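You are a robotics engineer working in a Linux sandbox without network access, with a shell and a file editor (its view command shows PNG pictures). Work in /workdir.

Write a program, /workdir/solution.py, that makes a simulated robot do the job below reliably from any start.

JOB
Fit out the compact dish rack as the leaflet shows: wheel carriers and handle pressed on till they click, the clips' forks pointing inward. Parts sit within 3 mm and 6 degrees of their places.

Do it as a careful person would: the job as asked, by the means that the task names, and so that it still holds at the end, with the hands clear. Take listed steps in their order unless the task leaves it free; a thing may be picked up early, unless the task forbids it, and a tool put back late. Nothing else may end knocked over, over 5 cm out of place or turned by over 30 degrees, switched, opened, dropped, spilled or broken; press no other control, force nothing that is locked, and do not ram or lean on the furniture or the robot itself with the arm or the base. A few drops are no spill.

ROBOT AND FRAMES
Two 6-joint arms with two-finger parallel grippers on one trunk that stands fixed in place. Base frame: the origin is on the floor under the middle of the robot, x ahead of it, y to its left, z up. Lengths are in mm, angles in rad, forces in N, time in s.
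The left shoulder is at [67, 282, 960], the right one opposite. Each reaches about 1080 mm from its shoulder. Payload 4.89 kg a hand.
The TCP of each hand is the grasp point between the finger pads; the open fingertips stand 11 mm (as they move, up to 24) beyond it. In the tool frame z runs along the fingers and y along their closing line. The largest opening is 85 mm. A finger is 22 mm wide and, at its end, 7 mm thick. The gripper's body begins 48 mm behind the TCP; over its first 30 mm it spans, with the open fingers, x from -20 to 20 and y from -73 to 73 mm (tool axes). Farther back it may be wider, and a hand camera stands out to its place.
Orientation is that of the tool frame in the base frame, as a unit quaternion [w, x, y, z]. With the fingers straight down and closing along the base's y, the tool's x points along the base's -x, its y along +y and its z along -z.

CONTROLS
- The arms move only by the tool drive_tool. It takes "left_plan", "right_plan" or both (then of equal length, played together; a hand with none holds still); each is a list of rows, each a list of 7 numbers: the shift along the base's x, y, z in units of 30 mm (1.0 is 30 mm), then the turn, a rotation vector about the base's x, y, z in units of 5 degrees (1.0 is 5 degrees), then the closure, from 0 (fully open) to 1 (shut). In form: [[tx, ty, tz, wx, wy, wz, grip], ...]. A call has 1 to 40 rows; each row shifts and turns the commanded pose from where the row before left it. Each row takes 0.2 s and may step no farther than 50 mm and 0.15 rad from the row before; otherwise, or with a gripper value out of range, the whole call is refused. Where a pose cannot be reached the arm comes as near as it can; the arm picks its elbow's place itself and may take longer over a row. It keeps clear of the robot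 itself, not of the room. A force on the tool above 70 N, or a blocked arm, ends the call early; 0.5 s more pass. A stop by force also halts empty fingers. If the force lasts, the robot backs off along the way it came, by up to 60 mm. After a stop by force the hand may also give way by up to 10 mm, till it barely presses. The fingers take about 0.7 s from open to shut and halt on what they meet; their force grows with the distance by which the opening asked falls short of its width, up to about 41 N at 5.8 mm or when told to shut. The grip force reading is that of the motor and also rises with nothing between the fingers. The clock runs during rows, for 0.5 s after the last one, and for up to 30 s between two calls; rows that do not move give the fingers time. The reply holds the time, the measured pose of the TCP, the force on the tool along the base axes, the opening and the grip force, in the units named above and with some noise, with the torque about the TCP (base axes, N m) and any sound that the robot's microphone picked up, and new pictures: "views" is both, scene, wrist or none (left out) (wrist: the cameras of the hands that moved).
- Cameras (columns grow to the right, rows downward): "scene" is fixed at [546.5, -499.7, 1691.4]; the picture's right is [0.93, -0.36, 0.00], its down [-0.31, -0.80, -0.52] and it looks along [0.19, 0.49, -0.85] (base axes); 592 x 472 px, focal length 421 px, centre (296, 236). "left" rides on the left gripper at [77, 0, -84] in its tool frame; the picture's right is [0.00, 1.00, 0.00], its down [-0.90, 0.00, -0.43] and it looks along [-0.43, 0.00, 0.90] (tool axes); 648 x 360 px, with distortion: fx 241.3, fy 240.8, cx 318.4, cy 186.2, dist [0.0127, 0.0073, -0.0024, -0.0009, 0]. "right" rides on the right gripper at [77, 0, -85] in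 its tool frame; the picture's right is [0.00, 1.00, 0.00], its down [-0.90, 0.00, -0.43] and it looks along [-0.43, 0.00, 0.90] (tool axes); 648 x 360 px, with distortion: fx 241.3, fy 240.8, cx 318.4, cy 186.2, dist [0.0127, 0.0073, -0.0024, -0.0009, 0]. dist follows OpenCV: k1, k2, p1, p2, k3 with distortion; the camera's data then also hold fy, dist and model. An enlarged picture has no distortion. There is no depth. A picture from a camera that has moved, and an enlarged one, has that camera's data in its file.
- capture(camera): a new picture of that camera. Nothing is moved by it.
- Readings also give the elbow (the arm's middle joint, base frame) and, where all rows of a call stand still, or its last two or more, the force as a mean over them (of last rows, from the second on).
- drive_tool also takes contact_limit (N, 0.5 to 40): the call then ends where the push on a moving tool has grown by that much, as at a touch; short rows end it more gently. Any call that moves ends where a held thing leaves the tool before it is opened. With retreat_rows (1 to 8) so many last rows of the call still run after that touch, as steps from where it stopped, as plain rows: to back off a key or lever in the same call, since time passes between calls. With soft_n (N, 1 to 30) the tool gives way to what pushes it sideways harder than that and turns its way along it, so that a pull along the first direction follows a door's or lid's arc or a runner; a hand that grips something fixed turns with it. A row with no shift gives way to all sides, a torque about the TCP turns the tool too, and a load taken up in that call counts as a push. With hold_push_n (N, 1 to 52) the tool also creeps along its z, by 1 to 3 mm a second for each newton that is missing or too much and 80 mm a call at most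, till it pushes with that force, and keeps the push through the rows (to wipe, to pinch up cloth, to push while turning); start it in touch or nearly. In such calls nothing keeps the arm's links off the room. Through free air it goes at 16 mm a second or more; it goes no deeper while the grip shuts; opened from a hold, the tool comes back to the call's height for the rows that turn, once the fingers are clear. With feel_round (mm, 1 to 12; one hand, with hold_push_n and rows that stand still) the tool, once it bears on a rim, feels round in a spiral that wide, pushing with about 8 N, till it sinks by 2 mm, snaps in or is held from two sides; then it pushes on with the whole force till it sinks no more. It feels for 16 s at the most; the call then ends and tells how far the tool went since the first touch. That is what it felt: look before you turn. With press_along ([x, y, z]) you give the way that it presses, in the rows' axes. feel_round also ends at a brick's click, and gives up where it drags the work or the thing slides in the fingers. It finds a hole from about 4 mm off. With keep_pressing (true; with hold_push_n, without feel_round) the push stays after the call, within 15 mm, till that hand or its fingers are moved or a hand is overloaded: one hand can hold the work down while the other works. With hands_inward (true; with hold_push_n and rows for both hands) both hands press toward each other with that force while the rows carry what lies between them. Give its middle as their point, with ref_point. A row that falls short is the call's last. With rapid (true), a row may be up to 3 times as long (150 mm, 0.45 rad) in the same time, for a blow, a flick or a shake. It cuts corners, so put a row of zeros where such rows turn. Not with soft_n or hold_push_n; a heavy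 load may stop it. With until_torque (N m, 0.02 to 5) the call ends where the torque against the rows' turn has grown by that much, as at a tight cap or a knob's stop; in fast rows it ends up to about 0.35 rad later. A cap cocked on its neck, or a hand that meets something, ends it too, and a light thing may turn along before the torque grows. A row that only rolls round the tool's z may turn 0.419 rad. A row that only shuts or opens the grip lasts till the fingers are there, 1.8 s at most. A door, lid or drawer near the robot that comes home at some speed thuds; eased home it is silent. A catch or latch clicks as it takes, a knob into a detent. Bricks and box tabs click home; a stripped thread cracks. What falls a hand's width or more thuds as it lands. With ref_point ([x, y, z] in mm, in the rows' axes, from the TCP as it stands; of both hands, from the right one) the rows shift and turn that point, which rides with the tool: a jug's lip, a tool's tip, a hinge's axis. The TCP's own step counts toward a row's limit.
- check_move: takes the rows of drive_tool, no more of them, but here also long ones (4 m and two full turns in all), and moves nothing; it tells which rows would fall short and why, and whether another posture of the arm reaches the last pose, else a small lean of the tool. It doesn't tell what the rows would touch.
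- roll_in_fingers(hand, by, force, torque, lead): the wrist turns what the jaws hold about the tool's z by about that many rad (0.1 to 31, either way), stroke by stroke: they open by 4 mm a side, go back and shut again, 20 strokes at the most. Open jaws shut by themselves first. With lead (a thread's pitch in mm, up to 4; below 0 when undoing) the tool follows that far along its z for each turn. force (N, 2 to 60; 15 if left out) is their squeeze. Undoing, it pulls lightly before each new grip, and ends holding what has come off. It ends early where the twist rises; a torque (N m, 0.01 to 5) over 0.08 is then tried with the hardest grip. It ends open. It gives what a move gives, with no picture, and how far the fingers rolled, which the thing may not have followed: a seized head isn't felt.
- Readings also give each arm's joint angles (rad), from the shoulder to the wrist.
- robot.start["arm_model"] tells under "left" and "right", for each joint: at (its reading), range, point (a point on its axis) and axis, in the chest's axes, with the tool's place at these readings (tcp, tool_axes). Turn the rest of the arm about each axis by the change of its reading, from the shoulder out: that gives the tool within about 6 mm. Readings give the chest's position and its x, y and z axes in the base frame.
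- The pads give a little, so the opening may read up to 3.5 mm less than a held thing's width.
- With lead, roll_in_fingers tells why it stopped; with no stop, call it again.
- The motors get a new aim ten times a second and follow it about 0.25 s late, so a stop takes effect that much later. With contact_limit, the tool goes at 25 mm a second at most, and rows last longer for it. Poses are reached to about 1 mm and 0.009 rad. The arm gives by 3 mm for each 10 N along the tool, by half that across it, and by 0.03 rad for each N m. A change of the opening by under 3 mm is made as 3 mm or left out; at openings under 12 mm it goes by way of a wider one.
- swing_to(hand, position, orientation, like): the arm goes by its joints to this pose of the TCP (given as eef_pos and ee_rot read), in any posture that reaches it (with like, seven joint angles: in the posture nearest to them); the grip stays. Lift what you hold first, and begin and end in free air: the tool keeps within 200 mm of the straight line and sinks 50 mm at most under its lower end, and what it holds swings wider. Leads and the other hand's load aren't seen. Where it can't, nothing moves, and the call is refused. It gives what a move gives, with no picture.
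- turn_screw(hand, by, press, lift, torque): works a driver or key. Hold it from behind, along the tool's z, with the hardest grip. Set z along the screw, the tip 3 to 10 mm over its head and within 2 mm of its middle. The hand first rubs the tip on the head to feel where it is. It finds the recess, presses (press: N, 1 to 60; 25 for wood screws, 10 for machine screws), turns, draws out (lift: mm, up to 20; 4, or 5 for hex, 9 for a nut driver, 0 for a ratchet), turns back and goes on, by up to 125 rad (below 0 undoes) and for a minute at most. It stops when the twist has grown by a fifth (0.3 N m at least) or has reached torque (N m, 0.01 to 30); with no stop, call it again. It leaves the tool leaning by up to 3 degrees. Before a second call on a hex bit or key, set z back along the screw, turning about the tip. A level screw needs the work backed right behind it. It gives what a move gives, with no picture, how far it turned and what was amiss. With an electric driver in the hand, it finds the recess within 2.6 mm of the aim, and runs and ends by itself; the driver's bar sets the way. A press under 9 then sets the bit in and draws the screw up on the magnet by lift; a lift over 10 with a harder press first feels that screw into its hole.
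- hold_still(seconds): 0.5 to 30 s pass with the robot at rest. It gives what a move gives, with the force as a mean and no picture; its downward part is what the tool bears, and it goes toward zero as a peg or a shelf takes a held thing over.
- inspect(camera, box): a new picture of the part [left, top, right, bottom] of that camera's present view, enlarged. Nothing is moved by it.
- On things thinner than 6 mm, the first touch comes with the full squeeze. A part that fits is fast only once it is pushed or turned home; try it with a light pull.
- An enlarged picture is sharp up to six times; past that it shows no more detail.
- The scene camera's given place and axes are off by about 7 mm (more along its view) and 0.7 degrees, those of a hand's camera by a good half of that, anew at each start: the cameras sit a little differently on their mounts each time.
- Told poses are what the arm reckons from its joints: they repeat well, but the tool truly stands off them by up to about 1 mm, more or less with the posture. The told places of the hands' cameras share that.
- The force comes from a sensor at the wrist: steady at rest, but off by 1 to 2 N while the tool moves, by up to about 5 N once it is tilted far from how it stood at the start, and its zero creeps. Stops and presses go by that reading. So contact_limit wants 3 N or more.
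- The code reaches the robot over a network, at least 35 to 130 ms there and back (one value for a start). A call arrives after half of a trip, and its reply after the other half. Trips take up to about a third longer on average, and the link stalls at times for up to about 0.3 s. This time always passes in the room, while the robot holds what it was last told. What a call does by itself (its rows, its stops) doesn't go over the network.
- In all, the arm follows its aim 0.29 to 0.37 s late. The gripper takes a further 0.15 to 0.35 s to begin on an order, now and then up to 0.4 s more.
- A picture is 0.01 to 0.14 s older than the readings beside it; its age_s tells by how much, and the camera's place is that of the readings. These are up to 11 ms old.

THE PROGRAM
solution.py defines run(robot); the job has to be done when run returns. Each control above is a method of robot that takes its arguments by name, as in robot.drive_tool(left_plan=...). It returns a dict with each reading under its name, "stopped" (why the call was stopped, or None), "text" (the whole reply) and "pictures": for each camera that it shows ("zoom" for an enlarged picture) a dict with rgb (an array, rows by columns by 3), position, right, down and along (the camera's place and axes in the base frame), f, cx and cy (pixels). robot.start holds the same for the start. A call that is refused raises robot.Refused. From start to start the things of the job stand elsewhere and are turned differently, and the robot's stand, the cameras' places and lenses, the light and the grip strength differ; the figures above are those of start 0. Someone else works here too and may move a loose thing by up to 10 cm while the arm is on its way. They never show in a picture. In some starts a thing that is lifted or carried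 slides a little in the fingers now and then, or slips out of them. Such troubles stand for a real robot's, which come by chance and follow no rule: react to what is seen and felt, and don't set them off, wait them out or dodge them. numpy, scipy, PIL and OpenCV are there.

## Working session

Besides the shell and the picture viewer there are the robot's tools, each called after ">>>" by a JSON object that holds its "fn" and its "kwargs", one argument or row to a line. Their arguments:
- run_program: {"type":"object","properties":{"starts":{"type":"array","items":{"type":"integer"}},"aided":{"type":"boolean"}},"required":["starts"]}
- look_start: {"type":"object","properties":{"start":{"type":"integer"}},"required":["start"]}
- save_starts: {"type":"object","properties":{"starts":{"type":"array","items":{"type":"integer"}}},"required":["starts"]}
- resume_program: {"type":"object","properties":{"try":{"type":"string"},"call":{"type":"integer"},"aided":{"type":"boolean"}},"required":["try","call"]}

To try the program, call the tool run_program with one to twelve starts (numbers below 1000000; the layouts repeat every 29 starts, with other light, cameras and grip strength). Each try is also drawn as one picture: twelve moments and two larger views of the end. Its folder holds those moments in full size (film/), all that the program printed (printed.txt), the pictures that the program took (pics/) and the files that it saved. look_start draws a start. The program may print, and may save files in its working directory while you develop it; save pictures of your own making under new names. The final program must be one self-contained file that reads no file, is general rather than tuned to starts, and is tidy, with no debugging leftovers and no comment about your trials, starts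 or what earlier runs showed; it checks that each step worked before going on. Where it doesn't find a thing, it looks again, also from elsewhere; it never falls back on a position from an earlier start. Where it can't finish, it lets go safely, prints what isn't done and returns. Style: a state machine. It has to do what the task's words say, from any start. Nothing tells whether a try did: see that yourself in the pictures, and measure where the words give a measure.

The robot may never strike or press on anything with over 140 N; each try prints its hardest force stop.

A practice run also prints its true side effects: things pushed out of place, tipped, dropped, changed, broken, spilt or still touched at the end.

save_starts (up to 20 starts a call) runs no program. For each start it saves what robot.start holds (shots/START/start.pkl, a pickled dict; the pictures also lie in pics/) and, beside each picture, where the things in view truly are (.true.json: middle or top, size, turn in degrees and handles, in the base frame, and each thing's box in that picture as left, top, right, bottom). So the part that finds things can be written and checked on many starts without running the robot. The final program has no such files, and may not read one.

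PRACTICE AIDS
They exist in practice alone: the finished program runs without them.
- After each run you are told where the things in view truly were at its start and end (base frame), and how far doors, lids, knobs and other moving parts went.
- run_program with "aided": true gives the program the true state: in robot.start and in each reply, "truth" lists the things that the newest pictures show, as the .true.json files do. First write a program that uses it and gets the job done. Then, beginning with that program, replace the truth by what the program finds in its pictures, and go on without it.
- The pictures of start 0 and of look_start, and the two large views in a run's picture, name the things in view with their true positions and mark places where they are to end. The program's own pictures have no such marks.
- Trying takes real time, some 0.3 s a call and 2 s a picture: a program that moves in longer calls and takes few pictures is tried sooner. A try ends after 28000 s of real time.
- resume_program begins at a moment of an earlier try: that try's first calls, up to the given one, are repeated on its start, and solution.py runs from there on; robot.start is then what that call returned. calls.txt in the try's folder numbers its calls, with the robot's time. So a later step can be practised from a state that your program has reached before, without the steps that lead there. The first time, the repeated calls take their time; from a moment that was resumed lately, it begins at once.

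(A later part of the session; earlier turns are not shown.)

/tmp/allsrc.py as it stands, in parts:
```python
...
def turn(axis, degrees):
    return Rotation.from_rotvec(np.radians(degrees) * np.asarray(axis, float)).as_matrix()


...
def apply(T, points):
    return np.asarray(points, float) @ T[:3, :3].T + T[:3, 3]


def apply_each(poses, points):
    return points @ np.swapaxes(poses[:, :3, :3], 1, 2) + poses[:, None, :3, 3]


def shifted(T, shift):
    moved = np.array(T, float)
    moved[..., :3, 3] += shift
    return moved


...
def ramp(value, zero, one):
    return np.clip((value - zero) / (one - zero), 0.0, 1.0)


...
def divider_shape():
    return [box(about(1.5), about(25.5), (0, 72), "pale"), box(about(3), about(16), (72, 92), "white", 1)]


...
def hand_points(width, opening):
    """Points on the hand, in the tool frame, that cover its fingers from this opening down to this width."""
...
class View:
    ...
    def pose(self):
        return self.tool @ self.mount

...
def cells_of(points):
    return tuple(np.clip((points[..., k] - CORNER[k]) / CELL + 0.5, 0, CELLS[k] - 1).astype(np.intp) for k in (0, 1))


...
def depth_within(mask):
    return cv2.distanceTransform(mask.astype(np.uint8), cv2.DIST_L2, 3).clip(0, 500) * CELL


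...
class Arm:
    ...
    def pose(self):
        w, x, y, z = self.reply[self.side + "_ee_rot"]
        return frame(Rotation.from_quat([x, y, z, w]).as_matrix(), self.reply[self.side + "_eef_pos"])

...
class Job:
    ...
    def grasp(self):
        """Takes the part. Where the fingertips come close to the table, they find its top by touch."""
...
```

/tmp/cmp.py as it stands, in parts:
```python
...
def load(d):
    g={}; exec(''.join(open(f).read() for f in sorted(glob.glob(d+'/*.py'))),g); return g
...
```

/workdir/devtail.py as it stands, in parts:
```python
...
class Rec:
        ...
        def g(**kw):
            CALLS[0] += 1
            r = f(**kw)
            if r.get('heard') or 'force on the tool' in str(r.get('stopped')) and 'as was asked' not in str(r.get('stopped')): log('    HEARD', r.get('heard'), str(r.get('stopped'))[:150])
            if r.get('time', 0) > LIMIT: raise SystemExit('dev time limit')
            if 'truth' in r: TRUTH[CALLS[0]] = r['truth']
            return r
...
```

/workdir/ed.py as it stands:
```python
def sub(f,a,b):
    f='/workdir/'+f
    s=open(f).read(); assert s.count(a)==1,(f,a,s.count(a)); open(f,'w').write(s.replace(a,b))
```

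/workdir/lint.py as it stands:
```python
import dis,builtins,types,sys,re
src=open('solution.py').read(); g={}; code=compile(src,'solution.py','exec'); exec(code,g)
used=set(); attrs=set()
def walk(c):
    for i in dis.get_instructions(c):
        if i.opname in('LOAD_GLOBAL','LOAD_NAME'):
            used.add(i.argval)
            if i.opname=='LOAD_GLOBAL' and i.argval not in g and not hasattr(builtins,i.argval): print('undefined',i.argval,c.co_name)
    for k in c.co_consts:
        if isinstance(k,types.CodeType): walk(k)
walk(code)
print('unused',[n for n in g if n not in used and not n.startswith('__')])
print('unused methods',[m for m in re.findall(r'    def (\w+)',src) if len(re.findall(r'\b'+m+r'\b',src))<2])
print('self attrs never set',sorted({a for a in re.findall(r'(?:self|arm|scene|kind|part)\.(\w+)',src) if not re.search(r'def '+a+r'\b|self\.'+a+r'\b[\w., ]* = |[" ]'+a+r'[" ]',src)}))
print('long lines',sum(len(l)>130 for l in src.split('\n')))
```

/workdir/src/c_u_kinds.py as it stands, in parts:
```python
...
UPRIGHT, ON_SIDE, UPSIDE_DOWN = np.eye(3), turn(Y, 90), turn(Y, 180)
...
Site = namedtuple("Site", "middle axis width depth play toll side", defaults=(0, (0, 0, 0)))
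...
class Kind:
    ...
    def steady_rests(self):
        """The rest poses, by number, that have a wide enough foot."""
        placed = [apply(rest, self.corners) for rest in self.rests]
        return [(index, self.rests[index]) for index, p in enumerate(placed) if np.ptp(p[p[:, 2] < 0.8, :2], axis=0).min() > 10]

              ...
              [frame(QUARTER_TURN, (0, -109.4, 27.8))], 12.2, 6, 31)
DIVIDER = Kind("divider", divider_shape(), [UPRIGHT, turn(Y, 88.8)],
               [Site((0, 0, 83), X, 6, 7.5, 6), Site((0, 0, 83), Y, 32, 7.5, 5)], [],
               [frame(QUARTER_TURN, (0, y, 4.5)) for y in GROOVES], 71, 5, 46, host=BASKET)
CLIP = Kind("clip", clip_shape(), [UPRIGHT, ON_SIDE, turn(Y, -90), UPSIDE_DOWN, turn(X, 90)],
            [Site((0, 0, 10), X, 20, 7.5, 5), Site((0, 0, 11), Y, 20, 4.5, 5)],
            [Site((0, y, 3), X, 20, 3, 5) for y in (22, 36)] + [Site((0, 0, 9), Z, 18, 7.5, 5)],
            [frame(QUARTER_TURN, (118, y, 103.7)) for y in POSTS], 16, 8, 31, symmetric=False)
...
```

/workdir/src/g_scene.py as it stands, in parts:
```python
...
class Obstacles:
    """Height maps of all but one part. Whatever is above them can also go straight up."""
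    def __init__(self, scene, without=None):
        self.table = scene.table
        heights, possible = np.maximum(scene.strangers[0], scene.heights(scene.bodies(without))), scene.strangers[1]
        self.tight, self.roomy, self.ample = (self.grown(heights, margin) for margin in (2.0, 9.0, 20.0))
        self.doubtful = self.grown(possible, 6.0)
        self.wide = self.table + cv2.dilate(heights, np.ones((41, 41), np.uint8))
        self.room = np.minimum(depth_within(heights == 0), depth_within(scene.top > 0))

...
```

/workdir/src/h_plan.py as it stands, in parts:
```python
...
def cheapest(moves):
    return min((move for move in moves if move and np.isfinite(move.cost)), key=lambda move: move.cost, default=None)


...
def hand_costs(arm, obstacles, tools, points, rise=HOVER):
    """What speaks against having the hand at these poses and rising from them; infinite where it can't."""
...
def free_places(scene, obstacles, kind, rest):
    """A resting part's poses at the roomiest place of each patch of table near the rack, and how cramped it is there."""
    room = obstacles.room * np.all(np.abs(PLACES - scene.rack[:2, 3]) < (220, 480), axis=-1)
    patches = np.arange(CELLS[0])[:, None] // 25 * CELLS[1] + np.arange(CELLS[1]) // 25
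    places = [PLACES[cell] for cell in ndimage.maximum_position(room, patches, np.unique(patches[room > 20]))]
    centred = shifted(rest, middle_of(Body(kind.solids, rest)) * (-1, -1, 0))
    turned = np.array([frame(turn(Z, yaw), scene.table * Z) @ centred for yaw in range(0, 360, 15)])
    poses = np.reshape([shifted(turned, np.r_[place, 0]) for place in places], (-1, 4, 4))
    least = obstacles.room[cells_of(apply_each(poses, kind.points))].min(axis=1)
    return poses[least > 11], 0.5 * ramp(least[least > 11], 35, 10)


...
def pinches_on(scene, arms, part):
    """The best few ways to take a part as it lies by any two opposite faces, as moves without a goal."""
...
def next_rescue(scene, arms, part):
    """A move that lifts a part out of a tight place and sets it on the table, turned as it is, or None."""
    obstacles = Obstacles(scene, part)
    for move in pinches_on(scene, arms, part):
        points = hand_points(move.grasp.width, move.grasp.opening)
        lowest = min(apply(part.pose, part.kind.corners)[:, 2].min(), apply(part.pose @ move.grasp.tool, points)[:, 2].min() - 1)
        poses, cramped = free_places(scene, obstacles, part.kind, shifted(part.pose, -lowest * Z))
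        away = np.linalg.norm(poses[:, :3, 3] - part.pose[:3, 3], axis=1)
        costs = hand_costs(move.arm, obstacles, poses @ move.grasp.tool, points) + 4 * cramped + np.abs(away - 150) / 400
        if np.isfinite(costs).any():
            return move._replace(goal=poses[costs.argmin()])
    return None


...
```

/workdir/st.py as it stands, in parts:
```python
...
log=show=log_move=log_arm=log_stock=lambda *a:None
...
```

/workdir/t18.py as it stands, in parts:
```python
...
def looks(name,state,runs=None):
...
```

View /tmp/s.png

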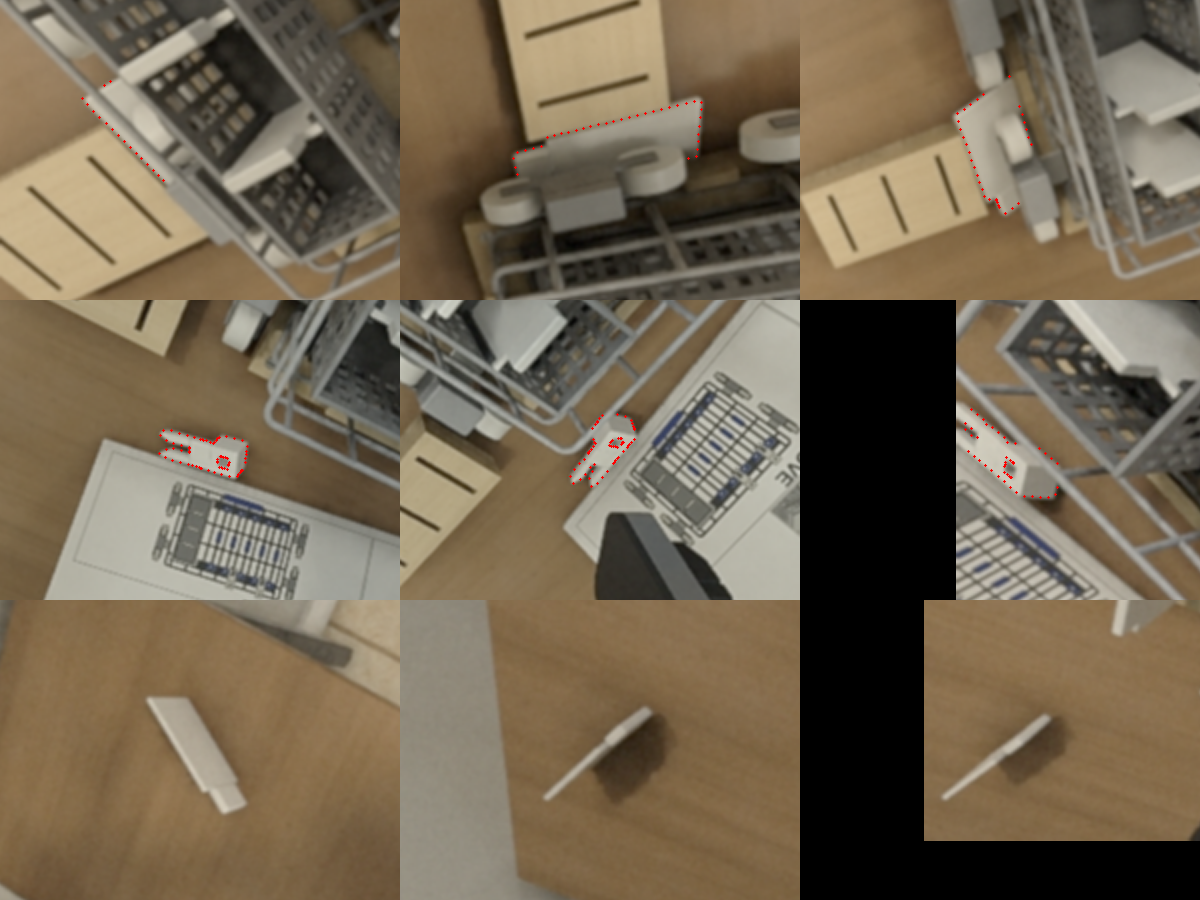

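```bash
cd /workdir && export OMP_NUM_THREADS=1 && python3 - <<'E'
from ed import sub
sub('src/c_u_kinds.py','''divider_shape(), [UPRIGHT, turn(Y, 88.8)],''','''divider_shape(), [UPRIGHT, turn(Y, 88.8), turn(X, 90)],''')
sub('src/c_u_kinds.py','''[UPRIGHT, ON_SIDE, turn(Y, -90), UPSIDE_DOWN, turn(X, 90)],
            [Site((0, 0, 10)''','''[UPRIGHT, ON_SIDE, turn(Y, -90), UPSIDE_DOWN, turn(X, 90), turn(X, -161.9)],
            [Site((0, 0, 10)''')
sub('src/h_plan.py','''    """A resting part's poses at the roomiest place of each patch of table near the rack, and how cramped it is there."""''',
'''    """A resting part's poses at the roomiest place of each patch of table near the rack.

    Each costs more the more cramped it is and the nearer to the table's edge.
    """''')
sub('src/h_plan.py','''    least = obstacles.room[cells_of(apply_each(poses, kind.points))].min(axis=1)
    return poses[least > 11], 0.5 * ramp(least[least > 11], 35, 10)''','''    cells = cells_of(apply_each(poses, kind.points))
    least, brink = obstacles.room[cells].min(axis=1), obstacles.brink[cells].min(axis=1)
    return poses[least > 11], (0.5 * ramp(least, 35, 10) + 0.7 * ramp(brink, 110, 10))[least > 11]''')
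sub('src/g_scene.py','''        self.room = np.minimum(depth_within(heights == 0), depth_within(scene.top > 0))''','''        self.brink = depth_within(scene.top > 0)
        self.room = np.minimum(depth_within(heights == 0), self.brink)''')
sub('src/h_plan.py','''    """A move that lifts a part out of a tight place and sets it on the table, turned as it is, or None."""
    obstacles = Obstacles(scene, part)
    for move in pinches_on(scene, arms, part):
        points = hand_points(move.grasp.width, move.grasp.opening)
        lowest = min(apply(part.pose, part.kind.corners)[:, 2].min(), apply(part.pose @ move.grasp.tool, points)[:, 2].min() - 1)
        poses, cramped = free_places(scene, obstacles, part.kind, shifted(part.pose, -lowest * Z))
        away = np.linalg.norm(poses[:, :3, 3] - part.pose[:3, 3], axis=1)
        costs = hand_costs(move.arm, obstacles, poses @ move.grasp.tool, points) + 4 * cramped + np.abs(away - 150) / 400
        if np.isfinite(costs).any():
            return move._replace(goal=poses[costs.argmin()])
    return None
''','''    """A move that lifts a part out of a tight place and sets it on the table, level or else turned as it is, or None."""
    kind, obstacles = part.kind, Obstacles(scene, part)
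    level = [(0, *free_places(scene, obstacles, kind, rest)) for _, rest in kind.steady_rests()]
    for move in pinches_on(scene, arms, part):
        points, choices = hand_points(move.grasp.width, move.grasp.opening), []
        lowest = min(apply(part.pose, kind.corners)[:, 2].min(), apply(part.pose @ move.grasp.tool, points)[:, 2].min() - 1)
        for toll, poses, cramped in level + [(3, *free_places(scene, obstacles, kind, shifted(part.pose, -lowest * Z)))]:
            away = np.linalg.norm(poses[:, :3, 3] - part.pose[:3, 3], axis=1)
            costs = toll + hand_costs(move.arm, obstacles, poses @ move.grasp.tool, points) + 4 * cramped + np.abs(away - 150) / 400
            choices += [move._replace(cost=costs[k], goal=poses[k]) for k in costs.argsort()[:1]]
        if cheapest(choices):
            return cheapest(choices)
    return None
''')
E
python3 - <<'E'
from st import *
r=CLIP.looks[-1]; p=apply(r,CLIP.corners); print(CLIP.corners[p[:,2]<.5].round(1).tolist()[:12]); print([i for i,_ in CLIP.steady_rests()],[i for i,_ in DIVIDER.steady_rests()],len(CLIP.grasps),len(DIVIDER.grasps))
E
(python3 t28.py 028_start24:552 027_start58:24 027_start68:24 > /tmp/a.txt 2>&1 &); python3 t28.py 028_start28:500 028_start28:589 027_start72:24; sleep 15; cat /tmp/a.txt
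python3 - <<'E'
import glob,re,gzip,pickle,numpy as np,os
for f in sorted(glob.glob('runs/02[3578]_*/log.txt')):
    L=open(f).read().split('\n'); d=os.path.dirname(f)
    for i,l in enumerate(L):
        if 'TROUBLE' in l and ('slipped' in l or 'as it rose' in l) and 'INJECTED' not in L[i-1]:
            mv=next(x for x in L[i::-1] if 'MOVE' in x); c=int(l[1:l.index(']')]); c0=int(mv[1:mv.index(']')])
            S=sorted(int(g[-6:-3]) for g in glob.glob(d+'/state*.gz')); a=pickle.load(gzip.open(d+'/state%03d.gz'%c0)); b=pickle.load(gzip.open(d+'/state%03d.gz'%min(s for s in S if s>c)))
            k=int(np.argmax([np.linalg.norm(p[1][:3,3]-q[1][:3,3]) for p,q in zip(a['parts'],b['parts'])])); sh=b['parts'][k][1][:3,3]-a['parts'][k][1][:3,3]
            print('%s %s %dxy %dz;'%(d[5:8]+d[14:],mv.split()[2][:4],np.hypot(*sh[:2]),sh[2]),end=' ')
E
```

```text
[[-9.5, 10.0, 17.5], [9.5, 10.0, 17.5], [-9.5, 9.5, 18.0], [9.5, 9.5, 18.0], [-7.7, 49.7, 5.0], [-8.3, 49.7, 5.0], [-7.7, 49.7, 5.0], [-8.3, 49.7, 5.0], [-7.7, 49.7, 5.0], [-8.3, 49.7, 5.0], [-7.7, 49.7, 5.0], [-8.3, 49.7, 5.0]]
[0, 1, 2, 3, 4, 5] [1, 3] 106 84
028_start28:500 86s 238 MB {} hand.r0(632,263)0.74 divi.r0^(840,-277)0.73 clip.r0(969,-211)0.68 clip.r0(624,-416)0.66 divi.r2(1119,-413)0.86
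028_start28:589 84s 242 MB {} hand.r0(632,263)0.75 clip.r0(969,-211)0.70 clip.r0(624,-416)0.65 divi.r2(1119,-413)0.86
027_start72:24 82s 286 MB {} divi.r0^(886,-195)0.80 tine.r0(853,368)0.78 tine.r0(807,357)0.77 divi.r0^(877,-234)0.75 tine.r0(913,356)0.73 clip.r0(947,-92)0.73 tine.r0(696,381)0.72 divi.r0^(868,-273)0.71 clip.r0(762,-377)0.71 tine.r0(761,355)0.70 hand.r1(650,333)0.69 whee.r0(762,-210)0.69 whee.r0(623,-228)0.66 bask.r0(903,-356)0.66 whee.r0(802,-232)0.64 whee.r1(675,-259)0.62
028_start24:552 46s 222 MB {} clip.r5^(970,-105)0.67 hand.r0^(645,364)0.67
027_start58:24 76s 283 MB {} tine.r0(1006,211)0.80 tine.r0(882,378)0.80 divi.r0^(884,-230)0.79 divi.r0^(885,-190)0.78 tine.r0(954,326)0.72 divi.r0^(884,-269)0.70 bask.r0(920,-363)0.69 whee.r1(989,-50)0.67 tine.r0(704,397)0.66 clip.r0(1092,-185)0.66 whee.r0(747,-224)0.66 clip.r0(599,-70)0.65 whee.r1(694,-330)0.65 tine.r0(781,368)0.63 whee.r1(645,-238)0.62 hand.r0(648,341)0.55
027_start68:24 72s 283 MB {} divi.r0^(877,-238)0.81 tine.r0(1037,366)0.81 tine.r0(860,314)0.80 divi.r0^(875,-278)0.78 divi.r0^(874,-317)0.74 tine.r0(943,212)0.73 whee.r0(789,-314)0.68 whee.r1(963,-239)0.67 hand.r0(635,335)0.67 bask.r0(897,-424)0.66 tine.r0(758,306)0.66 clip.r0(654,-397)0.65 tine.r0(702,307)0.64 clip.r0(743,-351)0.64 whee.r0(634,-287)0.61 whee.r0(616,-166)0.59
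02331 whee 2xy 0z; 02523 whee 0xy 0z; 02523 tine 228xy 107z; 02527 tine 1xy 125z; 02540 hand 2xy 0z; 02756 whee 0xy 0z; 02756 tine 69xy 147z; 02758 whee 55xy 104z; 02758 tine 361xy 143z; 02758 hand 1xy 0z; 02763 tine 306xy 53z; 02763 tine 313xy 98z; 02763 bask 1xy -2z; 02823 whee 126xy 123z; 02823 whee 0xy 0z; 02823 tine 358xy 52z; 02825 tine 1xy 0z; 02826 bask 380xy 53z; 0289 whee 0xy 0z; 0289 tine 1xy 0z; 0289 hand 1xy 0z; 
```

```bash
cd /workdir && ls && ls src old && wc -l src/*.py && cat build.sh && python3 lint.py
```

```text
ba.py
bench.py
bench_truth.pkl
build.sh
d_left.npy
d_right.npy
dev.py
devtail.py
e1.py
e2.py
e3.py
e4.py
ed.py
fit_parts.py
fit_rack.py
fit_rack2.py
fit_rack3.py
geo.py
inject.py
lint.py
metro.py
mkinject.py
mkresume.py
mont.py
off.py
old
ortho.py
ortho2.py
part_basket.pkl
part_cl.pkl
part_clip.pkl
part_cu.pkl
part_divs.pkl
part_handle.pkl
part_tine.pkl
pics
rack0.pkl
rack1.pkl
rack2.pkl
resume.py
runs
sheet.py
shots
solution.py
src
st.py
start0
stats.py
t1.py
t10.py
t11.py
t12.py
t13.py
t14.py
t15.py
t16.py
t17.py
t17b.py
t18.py
t19.py
t2.py
t20.py
t21.py
t22.py
t23.py
t24.py
t25.py
t26.py
t27.py
t28.py
t29.py
t3.py
t30.py
t31.py
t32.py
t33.py
t34.py
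t35.py
t36.py
t37.py
t38.py
t4.py
t40.py
t41.py
t42.py
t43.py
t44.py
t45.py
t46.py
t47.py
t48.py
t49.py
t5.py
t50.py
t51.py
t52.py
t53.py
t54.py
t55.py
t56.py
t57.py
t58.py
t59.py
t6.py
t60.py
t61.py
t62.py
t63.py
t64.py
t65.py
t66.py
t67.py
t68.py
t69.py
t7.py
t8.py
t9.py
truth.py
old:
b_view.py
src_016
src_017
src_021
src_022
src_023
src_025
src_026
src_028

src:
a_geometry.py
c_shapes.py
c_u_kinds.py
d_view.py
e_find.py
f_arm.py
g_scene.py
h_plan.py
i_job.py
   147 src/a_geometry.py
   146 src/c_shapes.py
   150 src/c_u_kinds.py
   311 src/d_view.py
   213 src/e_find.py
   143 src/f_arm.py
   323 src/g_scene.py
   304 src/h_plan.py
   437 src/i_job.py
  2174 total
#!/bin/bash
cd /workdir; cat src/*.py "$@" > solution.py
unused ['run']
unused methods ['__getattr__']
self attrs never set []
long lines 9
```

```bash
cd /workdir && diff -r old/src_028 src; cat t65.py
```

```text
diff -r old/src_028/c_u_kinds.py src/c_u_kinds.py
139c139
< DIVIDER = Kind("divider", divider_shape(), [UPRIGHT, turn(Y, 88.8)],
---
> DIVIDER = Kind("divider", divider_shape(), [UPRIGHT, turn(Y, 88.8), turn(X, 90)],
142c142
< CLIP = Kind("clip", clip_shape(), [UPRIGHT, ON_SIDE, turn(Y, -90), UPSIDE_DOWN, turn(X, 90)],
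---
> CLIP = Kind("clip", clip_shape(), [UPRIGHT, ON_SIDE, turn(Y, -90), UPSIDE_DOWN, turn(X, 90), turn(X, -161.9)],
diff -r old/src_028/g_scene.py src/g_scene.py
299c299,300
<         self.room = np.minimum(depth_within(heights == 0), depth_within(scene.top > 0))
---
>         self.brink = depth_within(scene.top > 0)
>         self.room = np.minimum(depth_within(heights == 0), self.brink)
diff -r old/src_028/h_plan.py src/h_plan.py
31c31,34
<     """A resting part's poses at the roomiest place of each patch of table near the rack, and how cramped it is there."""
---
>     """A resting part's poses at the roomiest place of each patch of table near the rack.
> 
>     Each costs more the more cramped it is and the nearer to the table's edge.
>     """
38,39c41,43
<     least = obstacles.room[cells_of(apply_each(poses, kind.points))].min(axis=1)
<     return poses[least > 11], 0.5 * ramp(least[least > 11], 35, 10)
---
>     cells = cells_of(apply_each(poses, kind.points))
>     least, brink = obstacles.room[cells].min(axis=1), obstacles.brink[cells].min(axis=1)
>     return poses[least > 11], (0.5 * ramp(least, 35, 10) + 0.7 * ramp(brink, 110, 10))[least > 11]
155,156c159,161
<     """A move that lifts a part out of a tight place and sets it on the table, turned as it is, or None."""
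<     obstacles = Obstacles(scene, part)
---
>     """A move that lifts a part out of a tight place and sets it on the table, level or else turned as it is, or None."""
>     kind, obstacles = part.kind, Obstacles(scene, part)
>     level = [(0, *free_places(scene, obstacles, kind, rest)) for _, rest in kind.steady_rests()]
158,164c163,170
<         points = hand_points(move.grasp.width, move.grasp.opening)
<         lowest = min(apply(part.pose, part.kind.corners)[:, 2].min(), apply(part.pose @ move.grasp.tool, points)[:, 2].min() - 1)
<         poses, cramped = free_places(scene, obstacles, part.kind, shifted(part.pose, -lowest * Z))
<         away = np.linalg.norm(poses[:, :3, 3] - part.pose[:3, 3], axis=1)
<         costs = hand_costs(move.arm, obstacles, poses @ move.grasp.tool, points) + 4 * cramped + np.abs(away - 150) / 400
<         if np.isfinite(costs).any():
<             return move._replace(goal=poses[costs.argmin()])
---
>         points, choices = hand_points(move.grasp.width, move.grasp.opening), []
>         lowest = min(apply(part.pose, kind.corners)[:, 2].min(), apply(part.pose @ move.grasp.tool, points)[:, 2].min() - 1)
>         for toll, poses, cramped in level + [(3, *free_places(scene, obstacles, kind, shifted(part.pose, -lowest * Z)))]:
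>             away = np.linalg.norm(poses[:, :3, 3] - part.pose[:3, 3], axis=1)
>             costs = toll + hand_costs(move.arm, obstacles, poses @ move.grasp.tool, points) + 4 * cramped + np.abs(away - 150) / 400
>             choices += [move._replace(cost=costs[k], goal=poses[k]) for k in costs.argsort()[:1]]
>         if cheapest(choices):
>             return cheapest(choices)
"""planner sim with options(); args RUN:CALL[:kinds]"""
from st import *
def desc(P,k): return '%s(%d,%d)'%('r%d'%k.rest_of(P),P[0,3],P[1,3])
def sim(j,kinds=LEAFLET_ORDER,rng=np.random.default_rng(1),only=None):
    sc=j.scene; out=[]
    for kind in LEAFLET_ORDER:
        line=[]; odd=False
        for it in range(24 if kind in kinds else 0):
            if not sc.empty_seats(kind) or not sc.loose(kind): break
            m=next(filter(None,options(sc,j.arms,kind,True)),None)
            if m is None: line.append('STUCK '+str([desc(p.pose,kind) for p in sc.loose(kind)])); odd=True; break
            tag='' if m.grasp.fits else 'RESCUE' if m.grasp.width else 'TIP' if m.grasp.opening else 'DRAG'
            odd|=bool(tag)
            line.append('%s %s>%s w%d%s c%.0f'%(m.arm.side[0],desc(m.part.pose,m.part.kind),desc(m.goal,m.part.kind) if m.seat is None else 'S%d'%m.seat,m.grasp.width,tag,m.cost) if tag else m.arm.side[0]+('S' if m.seat is not None else 't'))
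            goal=m.goal
            if tag=='DRAG':
                sc.dead_ends.append(middle_of(m.part.body)); goal=twist(np.r_[rng.normal(0,2,2),0,0,0,rng.normal(0,.06)],middle_of(Body(kind.solids,goal)))@goal
            if tag=='TIP': goal=kind.settled(goal@frame(turn(Y,90)),sc.table)
            m.part.pose,m.part.seat,m.part.propped=goal,m.seat,False
        if odd or len(line)>len(kind.seats)*3: out.append(kind.name[:5]+' '+' | '.join(line))
        for p,k in zip(sc.loose(kind),sc.empty_seats(kind)): p.pose,p.seat=sc.host_of(kind).pose@kind.seats[k],k
    return out
if __name__=='__main__':
    for a in sys.argv[1:]:
        a=a.split(':'); t=time.time(); kinds=[LEAFLET_ORDER[int(k)] for k in a[2]] if len(a)>2 else LEAFLET_ORDER
        print(a,sim(state(a[0],int(a[1])),kinds),'%.0fs'%(time.time()-t),flush=True)
```

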